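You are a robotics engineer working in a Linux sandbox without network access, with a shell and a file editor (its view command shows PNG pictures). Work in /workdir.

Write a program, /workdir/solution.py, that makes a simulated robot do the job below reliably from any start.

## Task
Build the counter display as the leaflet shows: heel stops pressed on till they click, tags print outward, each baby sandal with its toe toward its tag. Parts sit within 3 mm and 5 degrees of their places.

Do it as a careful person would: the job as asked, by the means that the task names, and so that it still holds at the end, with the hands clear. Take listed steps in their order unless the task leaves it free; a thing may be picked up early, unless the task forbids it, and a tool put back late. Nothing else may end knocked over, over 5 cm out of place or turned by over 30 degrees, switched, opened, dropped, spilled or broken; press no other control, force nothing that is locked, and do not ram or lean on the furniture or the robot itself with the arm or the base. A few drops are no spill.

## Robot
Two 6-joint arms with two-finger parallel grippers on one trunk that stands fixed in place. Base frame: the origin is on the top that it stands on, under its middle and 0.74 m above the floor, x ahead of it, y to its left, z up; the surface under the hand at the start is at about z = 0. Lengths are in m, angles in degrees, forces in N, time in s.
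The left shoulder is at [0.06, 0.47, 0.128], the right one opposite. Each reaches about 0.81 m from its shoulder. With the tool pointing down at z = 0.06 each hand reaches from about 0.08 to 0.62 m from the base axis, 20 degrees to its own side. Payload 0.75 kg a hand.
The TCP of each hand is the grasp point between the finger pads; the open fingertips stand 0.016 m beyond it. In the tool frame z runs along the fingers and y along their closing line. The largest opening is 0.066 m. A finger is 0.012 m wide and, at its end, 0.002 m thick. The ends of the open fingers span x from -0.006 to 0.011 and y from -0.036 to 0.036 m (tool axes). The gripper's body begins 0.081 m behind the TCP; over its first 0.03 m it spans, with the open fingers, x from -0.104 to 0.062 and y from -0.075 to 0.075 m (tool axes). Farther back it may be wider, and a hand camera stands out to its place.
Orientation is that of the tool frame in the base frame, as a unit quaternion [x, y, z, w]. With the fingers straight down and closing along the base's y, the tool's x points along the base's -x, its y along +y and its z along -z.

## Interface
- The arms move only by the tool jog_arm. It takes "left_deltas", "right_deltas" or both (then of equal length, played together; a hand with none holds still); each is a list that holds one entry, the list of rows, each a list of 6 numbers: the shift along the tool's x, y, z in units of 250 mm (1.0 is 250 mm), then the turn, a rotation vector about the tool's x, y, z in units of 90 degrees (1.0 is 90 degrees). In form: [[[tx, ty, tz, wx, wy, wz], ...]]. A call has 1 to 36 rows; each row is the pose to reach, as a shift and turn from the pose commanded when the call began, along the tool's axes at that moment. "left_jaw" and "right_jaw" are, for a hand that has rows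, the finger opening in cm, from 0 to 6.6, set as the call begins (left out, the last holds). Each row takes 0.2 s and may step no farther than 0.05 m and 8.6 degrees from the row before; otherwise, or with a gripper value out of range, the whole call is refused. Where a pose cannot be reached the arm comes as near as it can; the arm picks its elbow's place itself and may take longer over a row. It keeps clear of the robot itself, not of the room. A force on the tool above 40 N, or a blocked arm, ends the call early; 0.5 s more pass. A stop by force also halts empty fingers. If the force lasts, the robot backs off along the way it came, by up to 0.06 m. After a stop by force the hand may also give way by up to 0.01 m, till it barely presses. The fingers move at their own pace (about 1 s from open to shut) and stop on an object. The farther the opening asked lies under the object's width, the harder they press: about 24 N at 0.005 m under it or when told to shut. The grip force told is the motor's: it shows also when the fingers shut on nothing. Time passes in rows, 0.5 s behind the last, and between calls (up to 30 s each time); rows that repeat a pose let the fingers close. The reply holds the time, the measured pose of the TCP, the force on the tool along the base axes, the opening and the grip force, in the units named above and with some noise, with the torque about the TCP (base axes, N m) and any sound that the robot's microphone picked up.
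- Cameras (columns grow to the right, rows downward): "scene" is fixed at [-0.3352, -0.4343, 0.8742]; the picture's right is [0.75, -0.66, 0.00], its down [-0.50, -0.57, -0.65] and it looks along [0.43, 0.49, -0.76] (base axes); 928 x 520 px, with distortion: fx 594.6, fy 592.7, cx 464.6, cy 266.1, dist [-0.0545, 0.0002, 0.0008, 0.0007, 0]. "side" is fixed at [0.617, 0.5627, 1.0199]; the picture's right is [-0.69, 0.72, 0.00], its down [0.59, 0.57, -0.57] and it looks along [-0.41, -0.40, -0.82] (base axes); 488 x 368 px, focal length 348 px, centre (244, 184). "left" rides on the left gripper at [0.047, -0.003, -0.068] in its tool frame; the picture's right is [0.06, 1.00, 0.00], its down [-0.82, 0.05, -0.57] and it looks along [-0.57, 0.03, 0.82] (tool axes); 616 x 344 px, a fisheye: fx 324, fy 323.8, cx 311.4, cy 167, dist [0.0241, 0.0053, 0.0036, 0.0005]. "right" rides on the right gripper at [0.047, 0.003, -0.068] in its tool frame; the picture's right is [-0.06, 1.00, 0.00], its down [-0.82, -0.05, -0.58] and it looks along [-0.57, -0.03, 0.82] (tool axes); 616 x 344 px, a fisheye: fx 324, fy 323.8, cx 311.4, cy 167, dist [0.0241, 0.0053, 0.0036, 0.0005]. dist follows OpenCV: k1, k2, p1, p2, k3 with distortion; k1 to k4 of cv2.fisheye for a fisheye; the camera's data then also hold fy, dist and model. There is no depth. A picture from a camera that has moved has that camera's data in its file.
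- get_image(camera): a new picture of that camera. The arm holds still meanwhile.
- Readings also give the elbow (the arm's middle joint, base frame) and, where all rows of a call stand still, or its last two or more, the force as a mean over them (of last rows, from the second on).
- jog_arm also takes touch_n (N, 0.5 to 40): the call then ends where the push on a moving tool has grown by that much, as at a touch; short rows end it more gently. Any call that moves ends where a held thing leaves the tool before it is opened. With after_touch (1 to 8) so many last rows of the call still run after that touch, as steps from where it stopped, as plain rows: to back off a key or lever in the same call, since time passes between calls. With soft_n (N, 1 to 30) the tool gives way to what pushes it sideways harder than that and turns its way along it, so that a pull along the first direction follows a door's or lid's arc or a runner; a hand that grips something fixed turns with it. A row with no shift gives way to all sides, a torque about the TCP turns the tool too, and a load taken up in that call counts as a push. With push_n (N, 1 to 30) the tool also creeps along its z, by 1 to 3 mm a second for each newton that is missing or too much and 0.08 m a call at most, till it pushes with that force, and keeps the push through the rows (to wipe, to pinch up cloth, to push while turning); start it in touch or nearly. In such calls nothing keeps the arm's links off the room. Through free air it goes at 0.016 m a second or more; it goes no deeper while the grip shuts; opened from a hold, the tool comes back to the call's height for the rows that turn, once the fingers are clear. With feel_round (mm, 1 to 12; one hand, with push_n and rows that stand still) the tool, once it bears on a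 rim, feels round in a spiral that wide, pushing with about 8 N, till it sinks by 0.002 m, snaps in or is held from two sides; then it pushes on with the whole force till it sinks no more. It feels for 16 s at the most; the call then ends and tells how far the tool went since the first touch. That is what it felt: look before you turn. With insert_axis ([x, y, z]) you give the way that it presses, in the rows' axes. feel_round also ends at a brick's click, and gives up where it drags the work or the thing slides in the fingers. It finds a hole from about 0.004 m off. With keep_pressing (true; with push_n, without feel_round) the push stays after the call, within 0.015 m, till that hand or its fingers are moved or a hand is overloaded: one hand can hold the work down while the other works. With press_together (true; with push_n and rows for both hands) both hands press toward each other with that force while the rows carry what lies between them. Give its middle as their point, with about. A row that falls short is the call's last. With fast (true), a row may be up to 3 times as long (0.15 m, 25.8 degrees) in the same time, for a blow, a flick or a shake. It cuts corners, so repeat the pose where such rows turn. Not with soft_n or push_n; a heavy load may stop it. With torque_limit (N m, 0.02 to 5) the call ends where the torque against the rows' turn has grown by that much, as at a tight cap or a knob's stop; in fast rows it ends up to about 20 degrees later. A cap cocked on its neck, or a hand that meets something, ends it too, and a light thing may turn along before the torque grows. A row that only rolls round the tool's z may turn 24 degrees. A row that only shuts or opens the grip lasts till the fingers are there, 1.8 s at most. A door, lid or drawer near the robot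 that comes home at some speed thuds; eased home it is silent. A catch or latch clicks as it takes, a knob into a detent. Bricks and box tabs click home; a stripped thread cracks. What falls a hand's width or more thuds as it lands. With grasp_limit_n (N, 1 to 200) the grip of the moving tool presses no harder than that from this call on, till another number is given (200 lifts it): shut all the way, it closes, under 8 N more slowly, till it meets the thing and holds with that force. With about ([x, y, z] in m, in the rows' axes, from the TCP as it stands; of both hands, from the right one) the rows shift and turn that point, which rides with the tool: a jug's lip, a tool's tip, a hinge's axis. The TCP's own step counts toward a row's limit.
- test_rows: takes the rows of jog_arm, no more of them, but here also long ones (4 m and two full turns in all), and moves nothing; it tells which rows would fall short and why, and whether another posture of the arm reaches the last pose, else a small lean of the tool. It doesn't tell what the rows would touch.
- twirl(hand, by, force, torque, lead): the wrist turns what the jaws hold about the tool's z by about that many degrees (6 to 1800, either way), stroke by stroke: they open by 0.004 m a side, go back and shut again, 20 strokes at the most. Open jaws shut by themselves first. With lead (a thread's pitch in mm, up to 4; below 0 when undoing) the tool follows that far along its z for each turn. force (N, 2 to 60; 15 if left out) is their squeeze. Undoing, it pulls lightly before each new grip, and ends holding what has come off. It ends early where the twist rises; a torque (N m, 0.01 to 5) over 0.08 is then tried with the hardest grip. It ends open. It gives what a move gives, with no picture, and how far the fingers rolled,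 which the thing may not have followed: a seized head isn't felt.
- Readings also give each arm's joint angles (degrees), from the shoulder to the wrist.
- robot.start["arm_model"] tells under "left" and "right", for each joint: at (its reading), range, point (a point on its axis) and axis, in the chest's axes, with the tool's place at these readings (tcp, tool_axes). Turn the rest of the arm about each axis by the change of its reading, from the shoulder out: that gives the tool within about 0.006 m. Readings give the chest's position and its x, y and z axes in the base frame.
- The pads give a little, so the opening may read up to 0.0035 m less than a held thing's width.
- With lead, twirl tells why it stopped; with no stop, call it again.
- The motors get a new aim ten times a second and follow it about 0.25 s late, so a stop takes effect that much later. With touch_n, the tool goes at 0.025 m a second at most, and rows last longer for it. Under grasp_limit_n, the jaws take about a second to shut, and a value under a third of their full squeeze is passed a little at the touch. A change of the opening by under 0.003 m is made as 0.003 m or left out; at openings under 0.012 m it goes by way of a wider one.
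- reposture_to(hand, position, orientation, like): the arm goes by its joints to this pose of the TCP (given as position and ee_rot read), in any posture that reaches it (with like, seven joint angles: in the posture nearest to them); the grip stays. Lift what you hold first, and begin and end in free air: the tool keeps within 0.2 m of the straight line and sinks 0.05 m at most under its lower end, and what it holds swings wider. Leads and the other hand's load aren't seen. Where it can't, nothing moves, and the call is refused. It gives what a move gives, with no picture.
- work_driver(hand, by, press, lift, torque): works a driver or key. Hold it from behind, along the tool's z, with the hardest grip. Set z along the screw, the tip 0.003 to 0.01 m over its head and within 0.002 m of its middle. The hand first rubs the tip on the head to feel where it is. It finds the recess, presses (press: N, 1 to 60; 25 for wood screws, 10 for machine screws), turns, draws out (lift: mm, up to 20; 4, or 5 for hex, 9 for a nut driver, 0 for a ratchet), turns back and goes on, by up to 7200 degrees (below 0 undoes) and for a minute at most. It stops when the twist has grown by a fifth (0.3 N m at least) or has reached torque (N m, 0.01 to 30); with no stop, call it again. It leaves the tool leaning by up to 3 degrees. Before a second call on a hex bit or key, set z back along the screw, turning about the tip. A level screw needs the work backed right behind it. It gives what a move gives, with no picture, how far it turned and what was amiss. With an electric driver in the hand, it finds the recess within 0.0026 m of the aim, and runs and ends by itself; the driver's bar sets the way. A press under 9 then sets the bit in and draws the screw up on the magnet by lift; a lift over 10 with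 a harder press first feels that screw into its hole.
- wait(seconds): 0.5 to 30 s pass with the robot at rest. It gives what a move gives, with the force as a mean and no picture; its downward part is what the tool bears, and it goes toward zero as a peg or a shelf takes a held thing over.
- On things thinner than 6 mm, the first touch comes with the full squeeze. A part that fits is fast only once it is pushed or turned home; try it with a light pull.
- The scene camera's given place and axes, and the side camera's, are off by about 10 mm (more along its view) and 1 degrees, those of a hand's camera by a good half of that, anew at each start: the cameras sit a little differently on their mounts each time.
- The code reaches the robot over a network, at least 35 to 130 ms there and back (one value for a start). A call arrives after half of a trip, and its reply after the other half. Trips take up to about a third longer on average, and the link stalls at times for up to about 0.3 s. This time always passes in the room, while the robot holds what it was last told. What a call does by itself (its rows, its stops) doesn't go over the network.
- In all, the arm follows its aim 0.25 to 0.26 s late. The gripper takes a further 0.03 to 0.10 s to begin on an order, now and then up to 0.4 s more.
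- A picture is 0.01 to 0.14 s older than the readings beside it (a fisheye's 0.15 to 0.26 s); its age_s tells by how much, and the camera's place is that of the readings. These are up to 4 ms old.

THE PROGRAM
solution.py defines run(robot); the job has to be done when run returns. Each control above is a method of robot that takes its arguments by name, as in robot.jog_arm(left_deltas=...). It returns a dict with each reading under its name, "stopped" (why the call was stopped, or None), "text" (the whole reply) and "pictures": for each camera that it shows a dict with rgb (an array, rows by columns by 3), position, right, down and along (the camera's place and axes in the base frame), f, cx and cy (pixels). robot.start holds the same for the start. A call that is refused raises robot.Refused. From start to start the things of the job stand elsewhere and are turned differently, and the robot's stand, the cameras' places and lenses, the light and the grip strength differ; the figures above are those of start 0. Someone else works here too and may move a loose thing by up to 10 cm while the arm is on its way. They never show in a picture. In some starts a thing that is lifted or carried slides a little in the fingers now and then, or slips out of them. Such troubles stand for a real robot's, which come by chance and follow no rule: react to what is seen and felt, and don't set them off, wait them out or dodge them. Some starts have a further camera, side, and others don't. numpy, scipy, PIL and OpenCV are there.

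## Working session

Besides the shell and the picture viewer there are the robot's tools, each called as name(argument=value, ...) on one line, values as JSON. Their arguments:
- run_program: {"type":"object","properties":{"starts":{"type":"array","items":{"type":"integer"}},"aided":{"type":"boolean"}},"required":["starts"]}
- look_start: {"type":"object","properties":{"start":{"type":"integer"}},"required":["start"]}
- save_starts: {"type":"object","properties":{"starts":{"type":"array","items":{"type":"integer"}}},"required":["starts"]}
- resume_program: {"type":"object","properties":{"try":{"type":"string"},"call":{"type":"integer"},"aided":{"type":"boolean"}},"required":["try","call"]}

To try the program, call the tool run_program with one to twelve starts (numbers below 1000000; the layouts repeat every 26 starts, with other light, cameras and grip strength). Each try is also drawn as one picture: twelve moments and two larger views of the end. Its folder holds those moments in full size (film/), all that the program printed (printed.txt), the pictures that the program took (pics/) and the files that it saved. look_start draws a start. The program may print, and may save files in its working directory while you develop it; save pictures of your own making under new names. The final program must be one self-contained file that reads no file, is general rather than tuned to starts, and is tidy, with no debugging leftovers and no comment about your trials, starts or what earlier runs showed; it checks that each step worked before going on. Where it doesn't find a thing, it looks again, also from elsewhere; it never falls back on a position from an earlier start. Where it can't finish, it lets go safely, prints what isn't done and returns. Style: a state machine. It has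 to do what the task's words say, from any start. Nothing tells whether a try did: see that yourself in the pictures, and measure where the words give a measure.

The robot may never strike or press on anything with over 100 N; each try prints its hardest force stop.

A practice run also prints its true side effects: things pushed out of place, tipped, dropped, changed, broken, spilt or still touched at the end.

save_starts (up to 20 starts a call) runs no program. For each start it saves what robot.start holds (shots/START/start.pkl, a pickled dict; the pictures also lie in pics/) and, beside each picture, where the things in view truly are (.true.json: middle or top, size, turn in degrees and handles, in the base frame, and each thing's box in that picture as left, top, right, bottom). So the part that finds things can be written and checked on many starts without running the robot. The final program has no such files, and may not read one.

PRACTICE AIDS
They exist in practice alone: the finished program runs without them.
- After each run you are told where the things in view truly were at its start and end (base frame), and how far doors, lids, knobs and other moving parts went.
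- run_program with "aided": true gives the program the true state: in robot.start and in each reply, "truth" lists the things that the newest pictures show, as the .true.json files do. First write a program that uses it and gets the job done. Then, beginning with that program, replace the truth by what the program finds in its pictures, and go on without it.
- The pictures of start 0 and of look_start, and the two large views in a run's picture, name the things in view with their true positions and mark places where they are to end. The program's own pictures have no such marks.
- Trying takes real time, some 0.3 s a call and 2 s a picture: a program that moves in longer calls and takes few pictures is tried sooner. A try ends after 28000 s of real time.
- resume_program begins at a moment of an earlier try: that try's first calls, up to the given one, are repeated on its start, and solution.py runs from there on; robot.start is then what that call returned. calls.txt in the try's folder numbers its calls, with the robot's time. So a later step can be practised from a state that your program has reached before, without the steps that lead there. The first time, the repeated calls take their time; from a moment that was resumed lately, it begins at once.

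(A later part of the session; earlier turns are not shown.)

```bash
cd /workdir && sed -n 200,420p runs/012_start21/notes.txt
```

```text
312 t535   confirm v78 28/30 [-0.6  1.5 -1.1  0.  -0.  -0. ]
313 t537   down 31 [ 0.5 -0.1  2.8]
314 t538   down 22 [0.9 0.2 4. ]
315 t539   down 6 [ 0.3  0.9 -1.1]
316 t540   down 0 [-1.   0.2 -0.2]
317 t542   grip 0.0186 32.9 [-0.5 -0.6 -1.1]
319 t544   hold v79 14/16 [ 0.3 -0.1 -0.2  0.1 -0.8 -0. ]
321 t550   hold v80 15/16 [ 0.1  0.   0.   0.1 -0.3 -0. ]
321 t550   seat v80 17/28 [-1.4  0.6  0.3 -0.   0.  -0.1]
322 t551   down 14 [ 1.4 -0.5  1.4  0.2 -0.1 -0.5] [0.4, 1.0, 2.9]
323 t552   down 7 [-0.5  0.9 -0.6  0.   0.4 -0.2] [-1.7, -3.4, 1.0]
324 t553   down 2 [-0.2  0.  -1.6 -0.1  0.2  0. ] [2.9, 4.6, 1.3]
325 t555   in 4 [ 0.3  0.6  4.8  0.1 -0.3  0.1] [1.2, 0.9, 2.9] None 
326 t556   in -2 [ 2.1  1.2 -0.2  0.4 -0.4 -0.5] [1.3, 1.1, 6.5] None 
327 t558   in -5 [ 2.8  1.6 -1.   0.6 -0.5 -0.4] [2.8, 2.6, 8.9] None 
328 t559   in -10 [ 4.2  2.6 -1.8  1.3 -0.9 -0.3] [2.1, 0.5, 10.4] None 
329 t561   in -15 [ 5.1  2.9 -2.   1.7 -1.2 -0.3] [4.1, 3.8, 15.2] None 
330 t562   relax [ 5.3  3.  -1.8  1.8 -1.2 -0.5] [0.6, 1.1, 7.9]
333 t565   confirm v81 26/30 [ 1.8  1.2  0.5  0.   0.  -0. ]
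333 t565 MOVE heel stop (445.4 -19.5 -0.8 | -0.0 -0.0 14.4) -> heel stop in the right column right tilt 10 10 open 34 cost 3.7 0.0
335 t571   confirm v82 26/30 [-1.2  1.  -0.9  0.   0.  -0. ]
336 t572   down 31 [-0.3 -0.4 -5.2]
337 t573   down 22 [-0.5  0.4 -1.8]
338 t575   down 6 [0.2 1.2 6.6]
339 t576   down 0 [1.4 1.6 4. ]
340 t577   grip 0.0189 32.8 [0.8 1.1 1.8]
342 t579   hold v83 16/16 [-0.1 -0.1  0.2 -0.1 -0.9  0. ]
344 t585   hold v84 15/16 [ 0.1  0.  -0.1 -0.  -0.1  0. ]
344 t585   seat v84 20/28 [-0.2  0.8 -0.3  0.   0.   0. ]
345 t586   down 14 [-1.   0.7 -0.9  0.3  0.1  0. ] [6.4, 8.0, 2.0]
346 t587   down 7 [-0.5 -0.1  2.7  0.2  0.  -0.3] [2.1, 1.9, 2.1]
347 t588   down 2 [-0.  -0.5  0.4  0.2 -0.1 -0.3] [0.3, 0.8, 2.2]
348 t590   in 4 [-0.3 -1.5  2.5 -0.3  0.2  0.3] [-3.6, -4.0, -1.7] None 
349 t591   in -2 [ 0.1 -0.6  0.8 -0.1  0.   0.3] [0.9, -0.3, 4.6] None 
350 t592   in -5 [ 1.3  0.1 -0.1  0.2 -0.2  0.3] [3.2, 2.7, 8.8] None 
351 t594   in -10 [ 3.6  1.4 -1.8  0.7 -0.6  0.2] [4.7, 4.4, 14.1] None 
352 t596   in -15 [ 4.8  1.3 -2.8  1.2 -1.2 -0.1] [4.7, 3.7, 15.7] None 
353 t597   relax [ 4.4  0.5 -2.7  1.  -1.1 -0.1] [0.0, -0.4, 4.1]
356 t600   confirm v85 27/32 [ 0.3  0.3 -0.9  0.  -0.  -0. ]
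356 t600 MOVE red tag (343.7 -236.2 -1.1 | 0.0 -0.0 -81.1) -> red tag in the left column right tilt 10 10 open 58 cost 0.5 0.2
358 t606   confirm v86 44/44 [-0.  -1.8 -1.1 -0.1 -0.1  0.6]
359 t608   down 31 [ 0.  -0.3  0.3]
360 t609   down 22 [ 0.9  0.6 -0.3]
361 t610   down 6 [ 0.8 -1.  -0.6]
362 t612   down 0 [-0.1 -2.4 -1.3]
363 t613   grip 0.0428 33.2 [-0.  -2.7 -1.7]
365 t615   hold v87 29/29 [ 0.3 -0.  -0.5 -0.1 -1.1 -0. ]
368 t624   hold v88 29/29 [ 0.2  0.  -0.3 -0.1  0.   0.1]
368 t624   seat v88 88/93 [ 0.1  0.1  0.1 -0.  -0.   0.1]
369 t625   down 14 [ 0.9 -1.1 -2.9 -0.4 -0.1 -0.3] [1.1, 13.4, 0.1]
370 t627   down 7 [ 1.2  0.3  0.4  0.1 -0.1 -0.3] [2.2, 12.4, 1.2]
371 t628   down 2 [ 0.9 -0.2 -2.1  0.1 -0.1  0.1] [1.0, 6.4, 0.9]
372 t629   in 7 [ 0.3 -0.1 10.5  0.2  0.1  0.1] [0.3, -1.5, 2.9] None 
373 t631   in -2 [ 1.3 -0.1  3.7  0.5 -0.2 -0.1] [-0.4, -2.2, 6.6] None 
374 t632   in -5 [ 1.4  0.7  3.5  0.7 -0.2 -0. ] [-1.2, -9.1, 9.4] None 
375 t634   relax [ 1.5  0.7  3.5  0.6 -0.2 -0. ] [-0.5, -7.1, 2.7]
378 t637   confirm v89 27/31 [ 1.4  0.3  1.9 -0.   0.   0.3]
378 t637 MOVE blue tag (321.2 -463.9 -0.4 | 0.0 0.0 -119.0) -> blue tag in the middle column right tilt 20 20 open 58 cost 0.6 0.6
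380 t644   confirm v90 44/44 [-0.9 -1.3 -1.1 -0.2  0.1 -0.4]
381 t645   down 31 [ 0.8 -0.6  1.4]
382 t646   down 22 [-0.  -0.8 -1.4]
383 t647   down 6 [-1.7 -0.4 -0.7]
384 t648   down 0 [-0.6  0.  -0.7]
385 t650   grip 0.0428 33.0 [-0.8  0.  -0.9]
387 t651   hold v91 30/30 [ 0.3 -0.  -1.  -0.1 -1.5  0.2]
390 t661   hold v92 30/30 [ 0.  -0.   0.  -0.  -0.   0.1]
390 t661   seat v92 113/115 [ 0.1  0.2  0.2  0.1 -0.1  0.1]
391 t663   down 14 [ 0.5  0.8 -1.3 -0.1  0.1 -0.1] [-0.8, -1.5, 1.6]
392 t664   down 7 [ 0.9  1.1 -1.  -0.1  0.1 -0.2] [0.0, 1.0, 2.7]
393 t665   down 2 [ 0.5  0.6 -0.  -0.2  0.1 -0.3] [-0.4, 1.0, 2.5]
394 t666   in 7 [ 1.  -1.   3.9 -0.2 -0.2 -0. ] [-0.1, 0.9, 5.7] None 
395 t668   in -2 [ 1.6  0.6  4.1  0.3 -0.7  0.6] [-0.9, -3.5, 17.6] None 
396 t669   in -5 [ 1.7  0.7  3.6  0.4 -0.7  0.8] [-2.0, -8.4, 21.1] None 
397 t670   relax [ 1.8  0.7  3.7  0.4 -0.7  0.8] [-1.6, -2.8, 10.9]
400 t673   confirm v93 27/31 [1.7 0.6 2.7 0.  0.  1.1]
400 t673 MOVE green tag (428.0 -302.7 -0.8 | -0.0 0.0 -69.4) -> green tag in the right column right tilt 30 30 open 58 cost 0.7 1.9
402 t680   confirm v94 31/31 [ 0.6 -0.7 -0.4  0.  -0.1 -0.1]
403 t681   down 31 [-1.8 -0.1  0.8]
404 t682   down 22 [1.2 0.  0.3]
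405 t684   down 6 [ 0.4 -0.6 -0.4]
406 t685   down 0 [-0.2 -0.2 -0.6]
407 t686   grip 0.0428 32.9 [-0.8 -1.  -2. ]
409 t688   hold v95 30/30 [-0.2 -0.1 -1.1 -0.1 -2.2  0.3]
411 t695   hold v96 30/30 [ 0.1  0.  -0.1  0.1 -0.5  0. ]
411 t695   seat v96 66/70 [-0.2  0.5  1.   0.  -0.   0.2]
412 t696   down 14 [ 0.5 -1.9  0.5 -0.2  0.1 -0.1] [0.2, 0.8, 1.4]
413 t697   down 7 [ 1.3 -1.2  0.1 -0.2 -0.   0.3] [0.2, 0.7, 3.0]
414 t698   down 2 [ 0.9 -1.6 -2.8 -0.5 -0.2  0.1] [0.4, -1.3, 1.5]
415 t700   in 7 [ 1.2 -0.7  6.2 -0.4 -0.3  0. ] [0.0, 0.0, 2.9] None 
416 t701   in -2 [ 1.9  0.6  3.6 -0.1 -0.6  0.5] [-1.6, -0.7, 16.0] None 
417 t703   in -5 [ 2.1  0.7  3.6  0.1 -0.9  0.8] [-3.5, -3.3, 22.8] None 
418 t704   relax [ 2.2  0.7  3.6  0.  -0.9  0.8] [-0.9, -1.3, 7.1]
421 t707   confirm v97 29/31 [ 2.2  0.6  2.3  0.  -0.   0.4]
421 t707 MOVE red sandal (499.9 -421.5 -0.8 | 0.1 -0.1 -107.9) -> red sandal in the left column right tilt 30 30 open 49 cost 0.3 1.0
424 t715   confirm v98 78/97 [-0.5  0.6  0.4 -0.2 -0.1  0.1]
425 t716   down 64 [-0.  -0.2 -0.1]
426 t717   down 55 [ 0.3 -1.2 -1.5]
427 t719   down 6 [ 0.3 -1.   1.1]
428 t720   down 0 [ 0.6 -0.5 -0.3]
429 t722   grip 0.0337 32.2 [ 0.2 -0.3 -1.4]
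431 t724   hold v99 22/61 [-1.5 -0.2  1.6 -0.2 -0.3  0.7]
434 t734   hold v100 23/62 [-0.1 -0.2  0.1 -0.1 -0.1  0.1]
434 t734   seat v100 0/0 [0. 0. 0. 0. 0. 0.]
435 t736   down 14 [-1.2 -0.9 -8.4 -0.6  0.2 -0.3] [2.9, 16.2, 0.7]
436 t737   down 7 [ 0.7  0.2 -0.4 -0.1  0.1 -0.1] [3.4, 16.4, 0.3]
437 t738   down 2 [ 0.8 -0.2  3.4  0.2  0.1 -0.1] [3.0, 15.4, 1.0]
438 t740   in -2 [ 1.2  0.1  3.7  0.6 -0.7  0.4] [-1.7, -8.4, -0.2] None 
439 t741   relax [ 1.2  0.1  4.3  0.6 -0.6  0.3] [-1.3, -8.2, -2.4]
442 t744   confirm v101 33/95 [3.3 1.8 3.6 0.  0.2 1. ]
442 t744 MOVE blue sandal (191.7 -329.6 -2.5 | -0.0 0.2 -13.2) -> blue sandal in the middle column right tilt 0 0 open 49 cost 0.3 0.1
445 t753   confirm v102 53/88 [ 0.5  0.1  2.3 -0.  -0.1 -0.5]
446 t754   down 57 [-0.1 -0.2  0.3]
447 t755   down 48 [ 0.6  0.3 -0.3]
448 t757   down 6 [ 0.1 -0.4 -1.6]
449 t758   down 0 [ 0.9 -0.3  0.2]
450 t759   grip 0.0332 33.2 [ 0.4 -0.3 -0.6]
452 t761   hold v103 18/70 [ 0.3  0.2  0.7  0.2  1.1 -0.4]
454 t768   hold v104 20/70 [-0.2  0.1  0.1  0.6 -0.5  0. ]
454 t768   seat v104 1/1 [ 0.  -0.9 -0.1  0.   0.  -0. ]
455 t769   down 14 [ 0.7 -2.  -4.9 -0.6  0.2  0. ] [2.9, 5.9, -0.7]
456 t770   down 7 [0.8 0.3 2.2 0.1 0.2 0. ] [4.3, 8.1, 0.0]
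457 t771   down 2 [ 1.3  0.7  3.8  0.5 -0.1  0. ] [5.1, 9.2, 5.4]
458 t773   in -2 [ 1.   1.2  4.1  0.7 -0.3 -0.1] [-0.1, 0.1, 4.8] None 
459 t774   relax [ 1.1  2.2  3.2  0.7 -0.5 -0.2] [2.6, 5.4, 3.7]
462 t777   confirm v105 46/79 [ 1.2  4.5  0.5 -0.1 -0.1 -0.4]
462 t777 MOVE green sandal (213.8 -210.9 -1.7 | 0.0 -0.1 24.3) -> green sandal in the right column right tilt 20 20 open 49 cost 0.5 0.3
464 t782   confirm v106 54/65 [ 1.5  0.5  0.9  0.  -0.2  0.3]
465 t784   down 63 [ 0.9 -0.1  0. ]
466 t785   down 54 [ 1.  -0.7 -0.3]
467 t787   down 6 [ 0.3 -0.4  0.5]
468 t788   down 0 [ 1.9  0.1 -0.1]
469 t789   grip 0.0329 33.1 [ 1.4 -0.2 -0.4]
471 t792   hold v107 26/74 [-0.3  0.7 -0.1  0.4 -1.3  0.2]
473 t796   hold v108 22/73 [-0.1 -0.   0.1  0.2 -0.1 -0. ]
473 t796   seat v108 0/0 [0. 0. 0. 0. 0. 0.]
474 t797   down 14 [-0.2 -1.3  1.  -0.1  0.1  0. ] [-0.9, 0.5, 2.2]
475 t798   down 7 [ 0.2  0.4  0.9 -0.   0.2 -0.1] [0.3, -0.3, 1.0]
476 t800   down 2 [ 1.4  0.2 -0.4  0.1 -0.3 -0. ] [0.0, 1.8, 4.0]
477 t801   in -2 [ 1.6  0.5  0.3  0.2 -0.4  0.1] [0.6, 2.7, 11.3] None 
478 t802   relax [ 1.6  0.5  0.3  0.2 -0.4  0.1] [-0.2, -0.2, 9.0]
481 t805   confirm v109 47/64 [-0.3  0.6  0.8 -0.  -0.   0.8]
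482 t809 END cpu 78
```

```bash
cd /workdir && cat runs/012_start12/notes.txt; ls runs/012_start12 runs/012_start21
```

```text
71 t154 stock missing [] plate (299.1 -99.7 0.0 | 0.0 0.0 -0.1) 34
71 t154 MOVE short post (468.9 -45.4 -0.2 | -0.0 -0.0 -7.1) -> short post in the left column right tilt 15 15 open 40 cost 0.0 0.0
73 t178   confirm v34 37/37 [ 0.1  0.2 -0.1  0.  -0.1  0. ]
74 t179   down 49 [ 1.1 -3.7 -6.5]
75 t181   down 40 [ 2.  -1.9  0.8]
76 t182   down 6 [0.9 1.6 7.8]
77 t184   down 0 [-0.9 -0.7 -1.4]
78 t185   grip 0.0249 32.7 [-0.6 -0.3 -1.6]
80 t187   hold v35 24/26 [-0.7  0.1  1.  -0.   0.4  0. ]
82 t190   hold v36 23/26 [-0.1  0.1  0.1  0.1  0.4 -0. ]
82 t190   seat v36 24/24 [-0.1  0.2  0.1 -0.  -0.   0.1]
83 t191   down 14 [ 0.5  0.2 -0.9 -0.4 -0.1  0.3] [6.9, 8.9, -1.0]
84 t192   down 7 [ 0.1 -1.4 -0.6  0.1  0.4 -0. ] [-0.2, 0.3, -1.1]
85 t194   down 2 [ 1.  -1.1  1.9  0.4  0.1 -0.4] [3.1, 3.1, 2.2]
86 t195   in 9 [ 2.7 -0.6 14.9  0.6 -0.6 -0.5] [0.7, -0.8, 8.3] None 
87 t197   in -2 [ 5.7  3.3 13.9  1.6 -1.4 -0.2] [-0.1, -1.3, 15.2] None 
88 t199   in -5 [ 6.2  4.2 13.8  1.8 -1.6 -0.1] [-2.9, -4.0, 14.4] None 
89 t200   relax [ 6.2  4.3 14.   2.  -1.7 -0.2] [2.1, 3.3, 4.6]
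92 t204   confirm v37 3/39 [-1.   2.3  0.2 -0.  -0.   0. ]
92 t204 MOVE short post (485.9 301.8 -1.7 | 0.0 -0.0 -2.8) -> short post in the left column left tilt 15 15 open 40 cost 0.0 0.1
95 t211   confirm v38 37/41 [-0.9  0.5  1.3 -0.1  0.  -0. ]
96 t213   down 50 [ 1.1 -0.8  1.1]
97 t214   down 41 [-0.6 -0.3 -0.7]
98 t216   down 6 [-0.8 -0.1 -0.5]
99 t217   down 0 [-0.4 -0.3 -1.3]
100 t218   grip 0.0249 33.1 [-0.7 -0.5 -1.8]
102 t220   hold v39 21/22 [ 0.4 -0.1 -1.  -0.2 -0.5 -0.1]
104 t226   hold v40 12/22 [-0.3 -0.   0.4  0.   0.1  0. ]
104 t226   seat v40 56/56 [ 0.2 -0.1 -0.3  0.  -0.  -0. ]
105 t227   down 14 [ 1.1  1.5 -7.5  0.5  0.2  0.1] [4.5, -13.2, -0.3]
106 t228   down 7 [ 1.8  0.4 -0.3  0.2  0.   0.5] [4.1, -10.9, -1.0]
107 t230   down 2 [ 1.3 -0.2 -0.7 -0.2 -0.1  0.1] [6.0, -15.7, -0.4]
108 t231   in 9 [-0.5  0.2  9.  -0.1 -0.1 -0.1] [3.6, -8.7, 0.9] None 
109 t232   in -2 [-0.3 -0.   3.  -0.3 -0.3  0.2] [2.6, -4.2, 2.0] None 
110 t234   in -5 [ 0.1 -0.7  0.9 -0.5 -0.3  0. ] [2.6, -4.7, 7.5] None 
111 t235   relax [-0.3  0.2  1.  -0.3 -0.2 -0. ] [-2.3, 5.8, -1.5]
114 t239   confirm v41 32/41 [-0.1  0.2  0.5  0.  -0.1 -0. ]
114 t239 MOVE medium post (284.9 285.4 -0.9 | 0.0 -0.0 1.7) -> medium post in the middle column left tilt 30 30 open 40 cost 0.7 0.0
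117 t247   confirm v42 18/18 [-0.6  0.5  0.8  0.   0.  -0. ]
118 t248   down 64 [ 0.2 -0.3 -0.1]
119 t250   down 55 [0.3 0.3 2.2]
120 t251   down 6 [ 0.6  1.2 -0.1]
121 t253   down 0 [1.3 0.3 0.9]
122 t254   grip 0.0244 33.1 [ 1.4 -0.2  0.4]
124 t256   hold v43 38/44 [ 0.2 -0.1 -0.4 -0.5 -0.8  0.3]
127 t266   hold v44 31/44 [-0.1  0.1  0.5  0.1  0.3 -0.1]
127 t266   seat v44 30/30 [ 0.4 -0.1  0.2 -0.  -0.  -0. ]
128 t268   down 14 [ 1.2  1.  -6.6  0.5 -0.  -0.1] [7.9, -11.8, 0.7]
129 t269   down 7 [ 0.4  0.9 -4.8  0.3  0.2  0.4] [8.5, -13.8, -1.2]
130 t270   down 2 [-0.3 -0.4 -1.2  0.  -0.1  0.1] [7.6, -14.1, -0.8]
131 t272   in 9 [ 0.1 -0.3 10.6 -0.3 -0.   0. ] [2.6, -5.2, -0.1] None 
132 t274   in -2 [ 1.1 -1.6  7.9 -0.8 -0.3 -0. ] [-0.8, 0.7, 3.4] None 
133 t275   in -5 [ 1.  -1.2  2.2 -0.8 -0.3  0. ] [0.8, -2.6, 2.7] None 
134 t277   relax [ 0.8 -1.   4.7 -0.6 -0.3  0. ] [-4.9, 9.5, -2.0]
137 t280   confirm v45 14/14 [-0.1 -0.5  0.6  0.  -0.   0. ]
137 t280 MOVE medium post (421.0 342.5 -0.3 | 0.0 -0.0 -7.7) -> medium post in the middle column left tilt 15 15 open 40 cost 0.1 0.1
139 t285   confirm v46 36/37 [-0.1  0.6  1.1  0.1 -0.   0. ]
140 t286   down 63 [-0.2 -0.7  0.2]
141 t287   down 54 [-0.   1.1  3.2]
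142 t289   down 6 [ 0.1 -0.  -2.4]
143 t291   down 0 [-0.3  1.9  0.7]
144 t292   grip 0.0246 33.2 [-0.4  1.7  0.3]
146 t294   hold v47 34/40 [-0.1  0.2  0.   1.3 -0.7 -0.3]
149 t302   hold v48 32/39 [-0.7 -0.3  2.9 -1.8  0.2  0.4]
149 t302   seat v48 54/54 [ 0.4 -0.  -0.1  0.   0.  -0.1]
150 t304   down 14 [ 2.1  0.1 -7.1  0.4  0.4  0.2] [6.3, -14.7, 1.1]
151 t305   down 7 [ 0.2  0.6 -3.1  0.3 -0.2 -0.1] [6.3, -16.5, 0.0]
152 t306   down 2 [ 0.7 -0.6  2.3 -0.1 -0.3 -0.1] [6.8, -14.2, 0.8]
153 t308   in 9 [-0.4  0.1  7.6  0.  -0.1 -0.1] [4.2, -9.2, 1.1] None 
154 t309   in -2 [-0.5 -0.3  1.  -0.3  0.1 -0. ] [3.8, -9.7, 4.5] None 
155 t311   in -5 [-0.2 -0.9  0.9 -0.5  0.  -0.1] [0.9, -2.8, 7.2] None 
156 t312   relax [-0.1 -1.   0.9 -0.5 -0.1 -0.1] [3.3, -8.2, 7.5]
159 t316   confirm v49 32/39 [ 0.2 -1.1  0.3  0.  -0.1 -0. ]
159 t316 MOVE tall post (404.6 216.9 -0.8 | 0.0 0.0 17.7) -> tall post in the right column left tilt 45 45 open 40 cost 0.5 3.9
161 t319   confirm v50 65/69 [-0.3  0.3  0.4  0.   0.2  0. ]
162 t320   down 64 [-0.7 -0.  -1. ]
163 t322   down 55 [0.5 0.4 2. ]
164 t324   down 6 [0.3 0.5 3.5]
165 t325   down 0 [0.7 0.1 0.7]
166 t326   grip 0.0241 32.8 [ 0.3  0.3 -1.8]
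168 t329   hold v51 53/57 [-0.2  0.  -0.4 -0.   0.1 -0. ]
171 t343   hold v52 21/57 [-0.   0.   0.1  0.   0.1  0. ]
171 t343   seat v52 11/11 [ 0.  -0.3  0.   0.  -0.  -0. ]
172 t344   down 14 [ -0.8   0.1 -12.7   0.7   0.8  -0.2] [10.4, -17.6, 0.4]
173 t346   down 7 [ 2.3  0.9 -0.9  0.2 -0.3 -0.1] [9.4, -15.2, -0.9]
174 t347   down 2 [ 1.4  0.3  2.4 -0.  -0.1 -0.1] [3.6, -4.9, -0.7]
175 t348   in 9 [ 0.1  0.3  8.1 -0.1 -0.2 -0. ] [10.2, -17.5, 0.9] None 
176 t350   in -2 [-0.2 -0.8  0.6 -0.4 -0.2 -0.2] [-1.1, 1.1, -0.6] None 
177 t351   in -5 [ 0.6 -1.8  0.6 -0.6 -0.4  0.1] [2.3, -2.4, 2.9] None 
178 t353   relax [ 0.8 -1.8  0.6 -0.6 -0.5  0.2] [0.3, -1.2, 1.0]
179 t354 Traceback (most recent call last):
  File "solution.py", line 1907, in run
    try: _run(REC)
         ~~~~^^^^^
  File "solution.py", line 1851, in run
    state = state()
  File "solution.py", line 1831, in set_down
    arm.glide(shifted(T, Z * self.planner(thing).rise(self.move.place.grip, self.goal, True)), sag)
    ~~~~~~~~~^^^^^^^^^^^^^^^^^^^^^^^^^^^^^^^^^^^^^^^^^^^^^^^^^^^^^^^^^^^^^^^^^^^^^^^^^^^^^^^^^^^^^^
  File "solution.py", line 884, in glide
    raise Trouble(f"the {self.name} arm cannot reach that far")
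<run_path>.Trouble: the left arm cannot reach that far

179 t354 END cpu 54
runs/012_start12:
calls.txt
cp
film
film.png
log.pkl
notes.txt
pics
printed.txt
solution.py

runs/012_start21:
calls.txt
cp
film
film.png
log.pkl
notes.txt
pics
printed.txt
solution.py
```

```bash
cd /workdir && cat src/a_base.py src/b_space.py src/e_arm.py
```

```text
"""Builds the counter display: posts, shelves, heel stops, tags and sandals, in the leaflet's order.

Poses are 4x4 matrices in the base frame, in metres and radians. The hand cameras first calibrate both
arms on the base plate. Every part is then located, checked in the hand and checked at its place by
fitting its outline to the edges in a picture.
"""
import itertools
from collections import namedtuple
from functools import cache, partial

import cv2
import numpy as np
from scipy.interpolate import CubicSpline
from scipy.spatial import cKDTree
from scipy.spatial.transform import Rotation

MM = 1e-3
DEG = np.pi / 180
X, Y, Z = np.eye(3)


# ---------------------------------------------------------------- geometry

def pose(place=(0, 0, 0), turn=None):
    T = np.eye(4)
    T[:3, 3] = place
    if turn is not None:
        T[:3, :3] = turn
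    return T


def rot_x(a):
    c, s = np.cos(a), np.sin(a)
    return np.array([[1, 0, 0], [0, c, -s], [0, s, c]])


def rot_y(a):
    c, s = np.cos(a), np.sin(a)
    return np.array([[c, 0, s], [0, 1, 0], [-s, 0, c]])


def rot_z(a):
    c, s = np.cos(a), np.sin(a)
    return np.array([[c, -s, 0], [s, c, 0], [0, 0, 1]])


def rot(vector):
    return cv2.Rodrigues(np.array(vector, float))[0]


def rotvec(R):
    return Rotation.from_matrix(R).as_rotvec()


def inverse(T):
    return pose(-T[:3, :3].T @ T[:3, 3], T[:3, :3].T)


def apply(T, points):
    return np.asarray(points) @ T[:3, :3].T + T[:3, 3]


def shifted(T, by):
    moved = np.array(T)
    moved[..., :3, 3] += by
    return moved


def nudged(T, step):
    """T moved by step[:3] and turned about its own origin by step[3:], both along the outer axes."""
    return pose(T[:3, 3] + step[:3], rot(step[3:]) @ T[:3, :3])


def difference(A, B):
    """The step that nudges B into A."""
    return np.r_[A[:3, 3] - B[:3, 3], rotvec(A[:3, :3] @ B[:3, :3].T)]


def heading(T):
    return np.arctan2(T[1, 0], T[0, 0])


def norm(v):
    return np.linalg.norm(v, axis=-1)


def unit(v):
    return v / (norm(v)[..., None] + 1e-12)


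def wrap(a):
    return (a + np.pi) % (2 * np.pi) - np.pi


def line(a, b, n):
    return np.linspace(np.array(a, float), np.array(b, float), n)


def spread(shift, turn, axes=None):
    """The information matrix of a pose known to these deviations along the given axes."""
    A = np.kron(np.eye(2), np.eye(3) if axes is None else axes)
    sigma = np.r_[np.broadcast_to(shift, 3), np.broadcast_to(turn, 3)]
    return A @ np.diag(sigma ** -2.0) @ A.T


# ---------------------------------------------------------------- kinematics

UPPER_ARM, ELBOW_SET, FOREARM, HAND_LENGTH = np.hypot(0.3, 0.05955), np.arctan2(0.05955, 0.3), 0.3, 0.1997
JOINT_LOW = np.array([-100, -98, 14, -100, 12, -170]) * DEG
JOINT_HIGH = np.array([130, 66, 172, 100, 122, 170]) * DEG
DOWN = np.diag([-1.0, 1.0, -1.0])


class Chain:
    """One arm's joints. side is 1 for the right arm and -1 for the left."""

    def __init__(self, side):
        self.side = side
        self.shoulder = np.array([0.06, -side * 0.47, 0.128])

    def frames(self, q):
        """The frames of the upper arm, the forearm and the tool, each with its z along the link."""
        s = self.side
        turret = rot_z(s * q[0])
        upper = pose(self.shoulder, turret @ rot_y(q[1]))
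        elbow = self.shoulder + turret @ rot_y(q[1] + ELBOW_SET)[:, 2] * UPPER_ARM
        fore = pose(elbow, turret @ rot_y(q[1] + q[2]) @ rot_z(s * q[3]))
        R = fore[:3, :3] @ rot_y(q[4]) @ rot_z(s * q[5])
        return upper, fore, pose(elbow + FOREARM * fore[:3, 2] + HAND_LENGTH * R[:, 2], R)

    def tool(self, q):
        return self.frames(q)[2]

    def jacobian(self, q):
        return np.array([difference(self.tool(q + step), self.tool(q)) for step in 1e-5 * np.eye(6)]).T / 1e-5

    def solve(self, T):
        """The elbow-up joint angles for a tool pose or a stack of them; not a number beyond the arm's length."""
        s = self.side
        x, y, z = np.moveaxis(T[..., :3, 3] - HAND_LENGTH * T[..., :3, 2] - self.shoulder, -1, 0)
        c = (x * x + y * y + z * z - UPPER_ARM ** 2 - FOREARM ** 2) / (2 * UPPER_ARM * FOREARM)
        turn, bend = np.arctan2(y, x), np.arccos(np.where(abs(c) > 1, np.nan, c))
        lean = np.arctan2(np.hypot(x, y), z) - np.arctan2(FOREARM * np.sin(bend), UPPER_ARM + FOREARM * c)
        cos_t, sin_t, cos_p, sin_p = (f(a)[..., None] for a in (turn, lean + bend) for f in (np.cos, np.sin))
        outward, across = cos_t * T[..., 0, :3] + sin_t * T[..., 1, :3], cos_t * T[..., 1, :3] - sin_t * T[..., 0, :3]
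        under, along = cos_p * outward - sin_p * T[..., 2, :3], sin_p * outward + cos_p * T[..., 2, :3]
        return np.stack([s * turn, lean - ELBOW_SET, bend + ELBOW_SET, s * np.arctan2(across[..., 2], under[..., 2]),
                         np.arccos(np.clip(along[..., 2], -1, 1)), s * np.arctan2(along[..., 1], -along[..., 0])], -1)


# ---------------------------------------------------------------- solids and the robot's shape

Solid = namedtuple("Solid", "T half round")


def box(low, high):
    low, high = np.array(low, float), np.array(high, float)
    return Solid(pose((low + high) / 2), (high - low) / 2, False)


def cylinder(radius, bottom, top, x=0.0, y=0.0):
    return Solid(pose((x, y, (bottom + top) / 2)), np.array([radius, radius, (top - bottom) / 2]), True)


def rod(a, b, radius):
    along = unit(b - a)
    across = unit(np.cross(along, Y if abs(along[1]) < 0.9 else X))
    return Solid(pose((a + b) / 2, np.c_[across, np.cross(along, across), along]),
                 np.array([radius, radius, norm(b - a) / 2]), True)


def placed(T, solids):
    return [solid._replace(T=T @ solid.T) for solid in solids]


def skin(solid, step):
    """Points on a solid's surface, about a step apart."""
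    axes = [np.linspace(-h, h, int(np.ceil(2 * h / step)) + 1) for h in solid.half]
    grid = np.stack(np.meshgrid(*axes, indexing="ij"), -1).reshape(-1, 3)
    grid = grid[np.isclose(abs(grid), solid.half).any(1)]
    if solid.round:
        grid[:, :2] *= (abs(grid[:, :2]).max(1) / (norm(grid[:, :2]) + 1e-9))[:, None]
    return apply(solid.T, grid)


class Space:
    """A set of boxes and cylinders that can be asked for distances and lines of sight."""

    SLABS = np.array([X, Y, Z, unit(X + Y), unit(X - Y)])

    def __init__(self, solids):
        self.solids = list(solids)
        self.centre = np.array([s.T[:3, 3] for s in self.solids]).reshape(-1, 3)
        self.axes = np.array([s.T[:3, :3] for s in self.solids]).reshape(-1, 3, 3)
        self.half = np.array([s.half for s in self.solids]).reshape(-1, 3)
        self.round = np.array([s.round for s in self.solids], bool)

    def __add__(self, solids):
        return Space(self.solids + list(solids))

    def distances(self, points, which=slice(None)):
        local = (points[None] - self.centre[which, None]) @ self.axes[which]
        half, is_round = self.half[which, None], self.round[which]
        d = abs(local) - half
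        d[is_round, :, 0] = np.hypot(local[is_round, :, 0], local[is_round, :, 1]) - half[is_round, :, 0]
        d[is_round, :, 1] = -1
        return norm(np.maximum(d, 0)) + np.minimum(d.max(-1), 0)

    def gap(self, points, limit=0.03):
        """The least distance of the points from the solids, told only up to the limit."""
        middle = points.mean(0)
        near = self.distances(middle[None])[:, 0] < norm(points - middle).max() + limit
        return min(limit, self.distances(points, near).min()) if near.any() else limit

    def depth(self, eye, rays, slack=0.0):
        """How far each ray runs from the eye before it meets a solid, grown by the slack."""
        start = ((eye - self.centre)[:, None] @ self.axes) @ self.SLABS.T
        way = (rays[None] @ self.axes) @ self.SLABS.T
        way[abs(way) < 1e-9] = 1e-9
        corners = np.where(self.round, self.half[:, 0], 1e3)
        width = np.c_[self.half, corners, corners][:, None] + slack
        a, b = (-width - start) / way, (width - start) / way
        enter, leave = np.minimum(a, b).max(-1), np.maximum(a, b).min(-1)
        return np.where((enter < leave) & (enter > 0), enter, 9.0).min(0, initial=9.0)

    def hides(self, eye, points):
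        return self.depth(eye, unit(points - eye), MM) < norm(points - eye) - 6 * MM


FULL_OPENING = 0.066
FINGERTIP = 0.016
# Sections through a finger: z, then the least and greatest x and y, with y counted from the gripping face.
FINGER_SECTIONS = np.array([[-81, -32, 28, 5, 42], [-68, -32, 28, 5, 34], [-40, -23, 23, 4, 31],
                            [-25, -17, 17, 3, 20], [0, -8, 11.5, 0, 9], [16, -6, 9, 0, 2.5]]) * MM
PALM = [box((-0.04, -0.075, -0.112), (0.04, 0.075, -0.081)), box((-0.104, -0.035, -0.125), (-0.04, 0.035, -0.081)),
        box((0.04, -0.018, -0.112), (0.062, 0.018, -0.066)), box((-0.035, -0.035, -0.215), (0.035, 0.035, -0.112))]


def finger_skin():
    points = []
    for z in np.r_[np.arange(16, -24, -4), np.arange(-24, -81, -8)] * MM:
        x0, x1, y0, y1 = (np.interp(z, FINGER_SECTIONS[:, 0], column) for column in FINGER_SECTIONS.T[1:])
        points += [(x, y, z) for x in np.linspace(x0, x1, 4) for y in (y0, y1)]
        points += [(x, (y0 + y1) / 2, z) for x in (x0, x1)]
    return np.array(points)


FINGER_SKIN = finger_skin()
PALM_SKIN = np.vstack([skin(solid, step) for solid, step in zip(PALM, (0.016, 0.016, 0.014, 0.035))])


def fingers_skin(opening):
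    one = FINGER_SKIN + Y * opening / 2
    return np.vstack([one, one * [1, -1, 1]])


def link_solids(frames):
    """The upper arm, the forearm and the hand."""
    upper, fore, tool = frames
    return (placed(upper, [box((-0.03, -0.035, -0.03), (0.08, 0.035, 0.335))])
            + placed(fore, [box((-0.035, -0.045, -0.03), (0.035, 0.045, FOREARM + 0.03))])
            + placed(tool, PALM + [box((-0.03, -0.07, -0.081), (0.03, 0.07, FINGERTIP))]))


def trunk_solids():
    solids = [cylinder(0.051, 0, 0.09), rod(np.array([0, 0, 0.07]), np.array([-0.165, 0, 0.565]), 0.03),
              box((-0.19, -0.07, 0.55), (-0.03, 0.07, 0.75))]
    for y in (0.47, -0.47):
        solids += [placed(pose((0.06, y, 0), rot_z(turn * DEG)), [box((-0.104, -0.043, 0), (0.104, 0.043, 0.02))])[0] for turn in range(0, 180, 45)]
        solids += [cylinder(0.075, 0, 0.085, 0.06, y), cylinder(0.05, 0, 0.16, 0.06, y),
                   box((-0.14, y - 0.1, 0), (0, y + 0.1, 0.06))]
    return solids


TRUNK = trunk_solids()
TABLE = box((-1, -1.5, -0.2), (1.5, 1.5, 0))


# ---------------------------------------------------------------- arms

FRICTION_BAND = np.array([0.12, 0.55, 0.35, 0.2, 0.25, 0.2]) * DEG
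# Expected size of an arm's faults: joint zeros, camera place and turn, shoulder place and turn, tool place.
FAULT_SIZE = np.r_[np.array([1.5, 1, 1, 3, 2, 3]) * DEG, [7 * MM] * 3, [0.6 * DEG] * 3,
                   [0.7 * MM] * 3, np.array([0.5, 0.5, 0.05]) * DEG, [0.5 * MM] * 3]


class Trouble(Exception):
    """A step did not go as planned."""


class Arm:
    """One arm. Joint angles are the ones that its motors read; poses are calibrated."""

    def __init__(self, robot, name):
        self.robot, self.name = robot, name
        side = 1 if name == "right" else -1
        self.chain = Chain(side)
        self.nominal_mount = pose((0.0469, side * 0.0028, -0.068), rot_z(-side * 176.55 * DEG) @ rot_y(35.08 * DEG) @ rot_z(-90 * DEG))
        self.calibrate(np.zeros(len(FAULT_SIZE)))
        self.play = np.zeros(6)
        self.take(robot.start)
        self.aim = self.q
        self.rested = True
        self.table_colour = table_colour(View(robot.start["pictures"][name], self, self.q))

    def calibrate(self, fault):
        shoulder = pose(self.chain.shoulder)
        self.fault, self.zeros, self.tip = fault, fault[:6], pose(fault[18:])
        self.mount = nudged(self.nominal_mount, fault[6:12])
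        self.stand = nudged(shoulder, fault[12:18]) @ inverse(shoulder)

    def frames(self, q):
        upper, fore, tool = self.chain.frames(q + self.zeros)
        return self.stand @ upper, self.stand @ fore, self.stand @ tool @ self.tip

    def tool(self, q=None):
        return self.frames(self.q if q is None else q)[2]

    def camera(self, q):
        return self.tool(q) @ self.mount

    def slopes(self, function):
        """How each fault nudges the pose that the function returns."""
        fault, T, columns = self.fault, function(), []
        for step in 1e-5 * np.eye(len(fault)):
            self.calibrate(fault + step)
            columns.append(difference(function(), T) / 1e-5)
        self.calibrate(fault)
        return np.array(columns).T

    def solve(self, T):
        return self.chain.solve(inverse(self.stand) @ T @ inverse(self.tip)) - self.zeros

    def joints(self, T):
        """The joint readings that put the tool at this pose, or None."""
        q = self.solve(T)
        return q if np.all((q > JOINT_LOW) & (q < JOINT_HIGH)) else None

    def strain(self, T):
        """How awkward each of the tool poses is for the arm; infinite where it is out of reach."""
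        q = self.solve(T)
        spare = np.minimum(q - JOINT_LOW, JOINT_HIGH - q) / DEG
        cost = ((ramp(spare, 15, 0) ** 2).sum(-1) + 4 * ramp(spare[..., 2], 30, 0) ** 2
                + (q[..., 3] / (50 * DEG)) ** 2 + (q[..., 5] / (200 * DEG)) ** 2)
        return np.where(spare.min(-1) > 4, cost, np.inf)

    def take(self, reply):
        """Takes over the readings; the rounded joint angles and tool pose refine each other."""
        self.reply, self.opening = reply, reply[self.name + "_gripper_width"]
        q = np.delete(reply[self.name + "_joint angles"], 2) * DEG
        read = pose(reply[self.name + "_position"], Rotation.from_quat(reply[self.name + "_ee_rot"]).as_matrix())
        J, weight = self.chain.jacobian(q), spread(0.1 * MM, 0.05 * DEG)
        self.q = q + np.linalg.solve(J.T @ weight @ J + spread(0.03 * DEG, 0.03 * DEG), J.T @ weight @ difference(read, self.chain.tool(q)))

    def rows(self, aims):
        back = inverse(self.chain.tool(self.aim))
        steps = [back @ self.chain.tool(q) for q in aims]
        return [[[float(v) for v in np.r_[T[:3, 3] / 0.25, rotvec(T[:3, :3]) / (np.pi / 2)]] for T in steps]]

    def send(self, aims, jaw=None, **options):
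        """Runs one call through these joint aims; tells whether it ran to its end."""
        options[self.name + "_deltas"] = self.rows(aims)
        if jaw is not None:
            options[self.name + "_jaw"] = float(np.clip(jaw, 0, FULL_OPENING) * 100)
        was, steps = self.q, np.diff([self.aim] + list(aims), axis=0)
        self.take(self.robot.jog_arm(**options))
        whole = not self.reply["stopped"] and "out of reach" not in self.reply["text"]
        self.aim = aims[-1] if whole else self.q
        far = abs(steps).sum(0) > 4 * FRICTION_BAND
        for step in np.where(far, steps, (steps.sum(0) - self.q + was) / len(steps)):
            self.play = np.clip(self.play + step / FRICTION_BAND, -1, 1) * whole
        self.rested = len(aims) > 2 and np.array_equal(aims[-1], aims[-3])
        return whole

    def divide(self, a, b, stride):
        """Joint aims from a to b that move the tool by no more than the stride each."""
        n = max(1, int(np.ceil(abs(b - a).max() / (stride * 200 * DEG))))
        while True:
            aims = line(a, b, n + 1)
            tools = [self.chain.tool(q) for q in aims]
            steps = np.array([difference(A, B) for A, B in zip(tools[1:], tools)])
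            if norm(steps[:, :3]).max() <= stride and norm(steps[:, 3:]).max() <= stride * 180 * DEG:
                return list(aims[1:])
            n += 1 + n // 8

    def follow(self, path, jaw=None, stride=0.044, **options):
        """Goes through the joint waypoints and comes to rest."""
        aims = []
        for a, b in zip([self.aim] + path, path):
            aims += self.divide(a, b, stride) + [b]
        aims += [aims[-1]] * 2
        for part in np.array_split(aims, 1 + len(aims) // 30):
            if not self.send(list(part), jaw, **options):
                raise Trouble(f"the {self.name} arm was stopped: {self.reply['stopped'] or 'out of reach'}")

    def sag(self):
        """How far the joints hang behind their aims, apart from the play in their friction."""
        return self.aim - self.q - self.play * FRICTION_BAND

    def glide(self, T, sag=None, step=0.015, **options):
        """Moves the tool straight to a pose, aiming beyond it by the sag and the friction; tells whether it got through."""
        start = self.tool()
        way = difference(T, start)
        count = int(max(norm(way[:3]) / step, norm(way[3:]) / (5 * DEG))) + 1
        path = [self.joints(nudged(start, way * share)) for share in np.arange(1, count + 1) / count]
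        if any(q is None for q in path):
            raise Trouble(f"the {self.name} arm cannot reach that far")
        moves = abs(path[-1] - self.q) > 0.5 * FRICTION_BAND.min()
        play = np.where(moves, 0.25 * self.play + 0.75 * np.sign(path[-1] - self.q), self.play)
        aims = [q + (self.sag() if sag is None else sag) + play * FRICTION_BAND for q in path]
        return self.send(self.divide(self.aim, aims[0], 0.04) + aims[1:] + aims[-1:] * 2, **options)

    def set_jaw(self, opening):
        return self.send([self.aim] * 3, opening)

    def look(self):
        if not self.rested:
            self.send([self.aim] * 3)
        return View(self.robot.get_image(camera=self.name)["pictures"][self.name], self, self.q)
```

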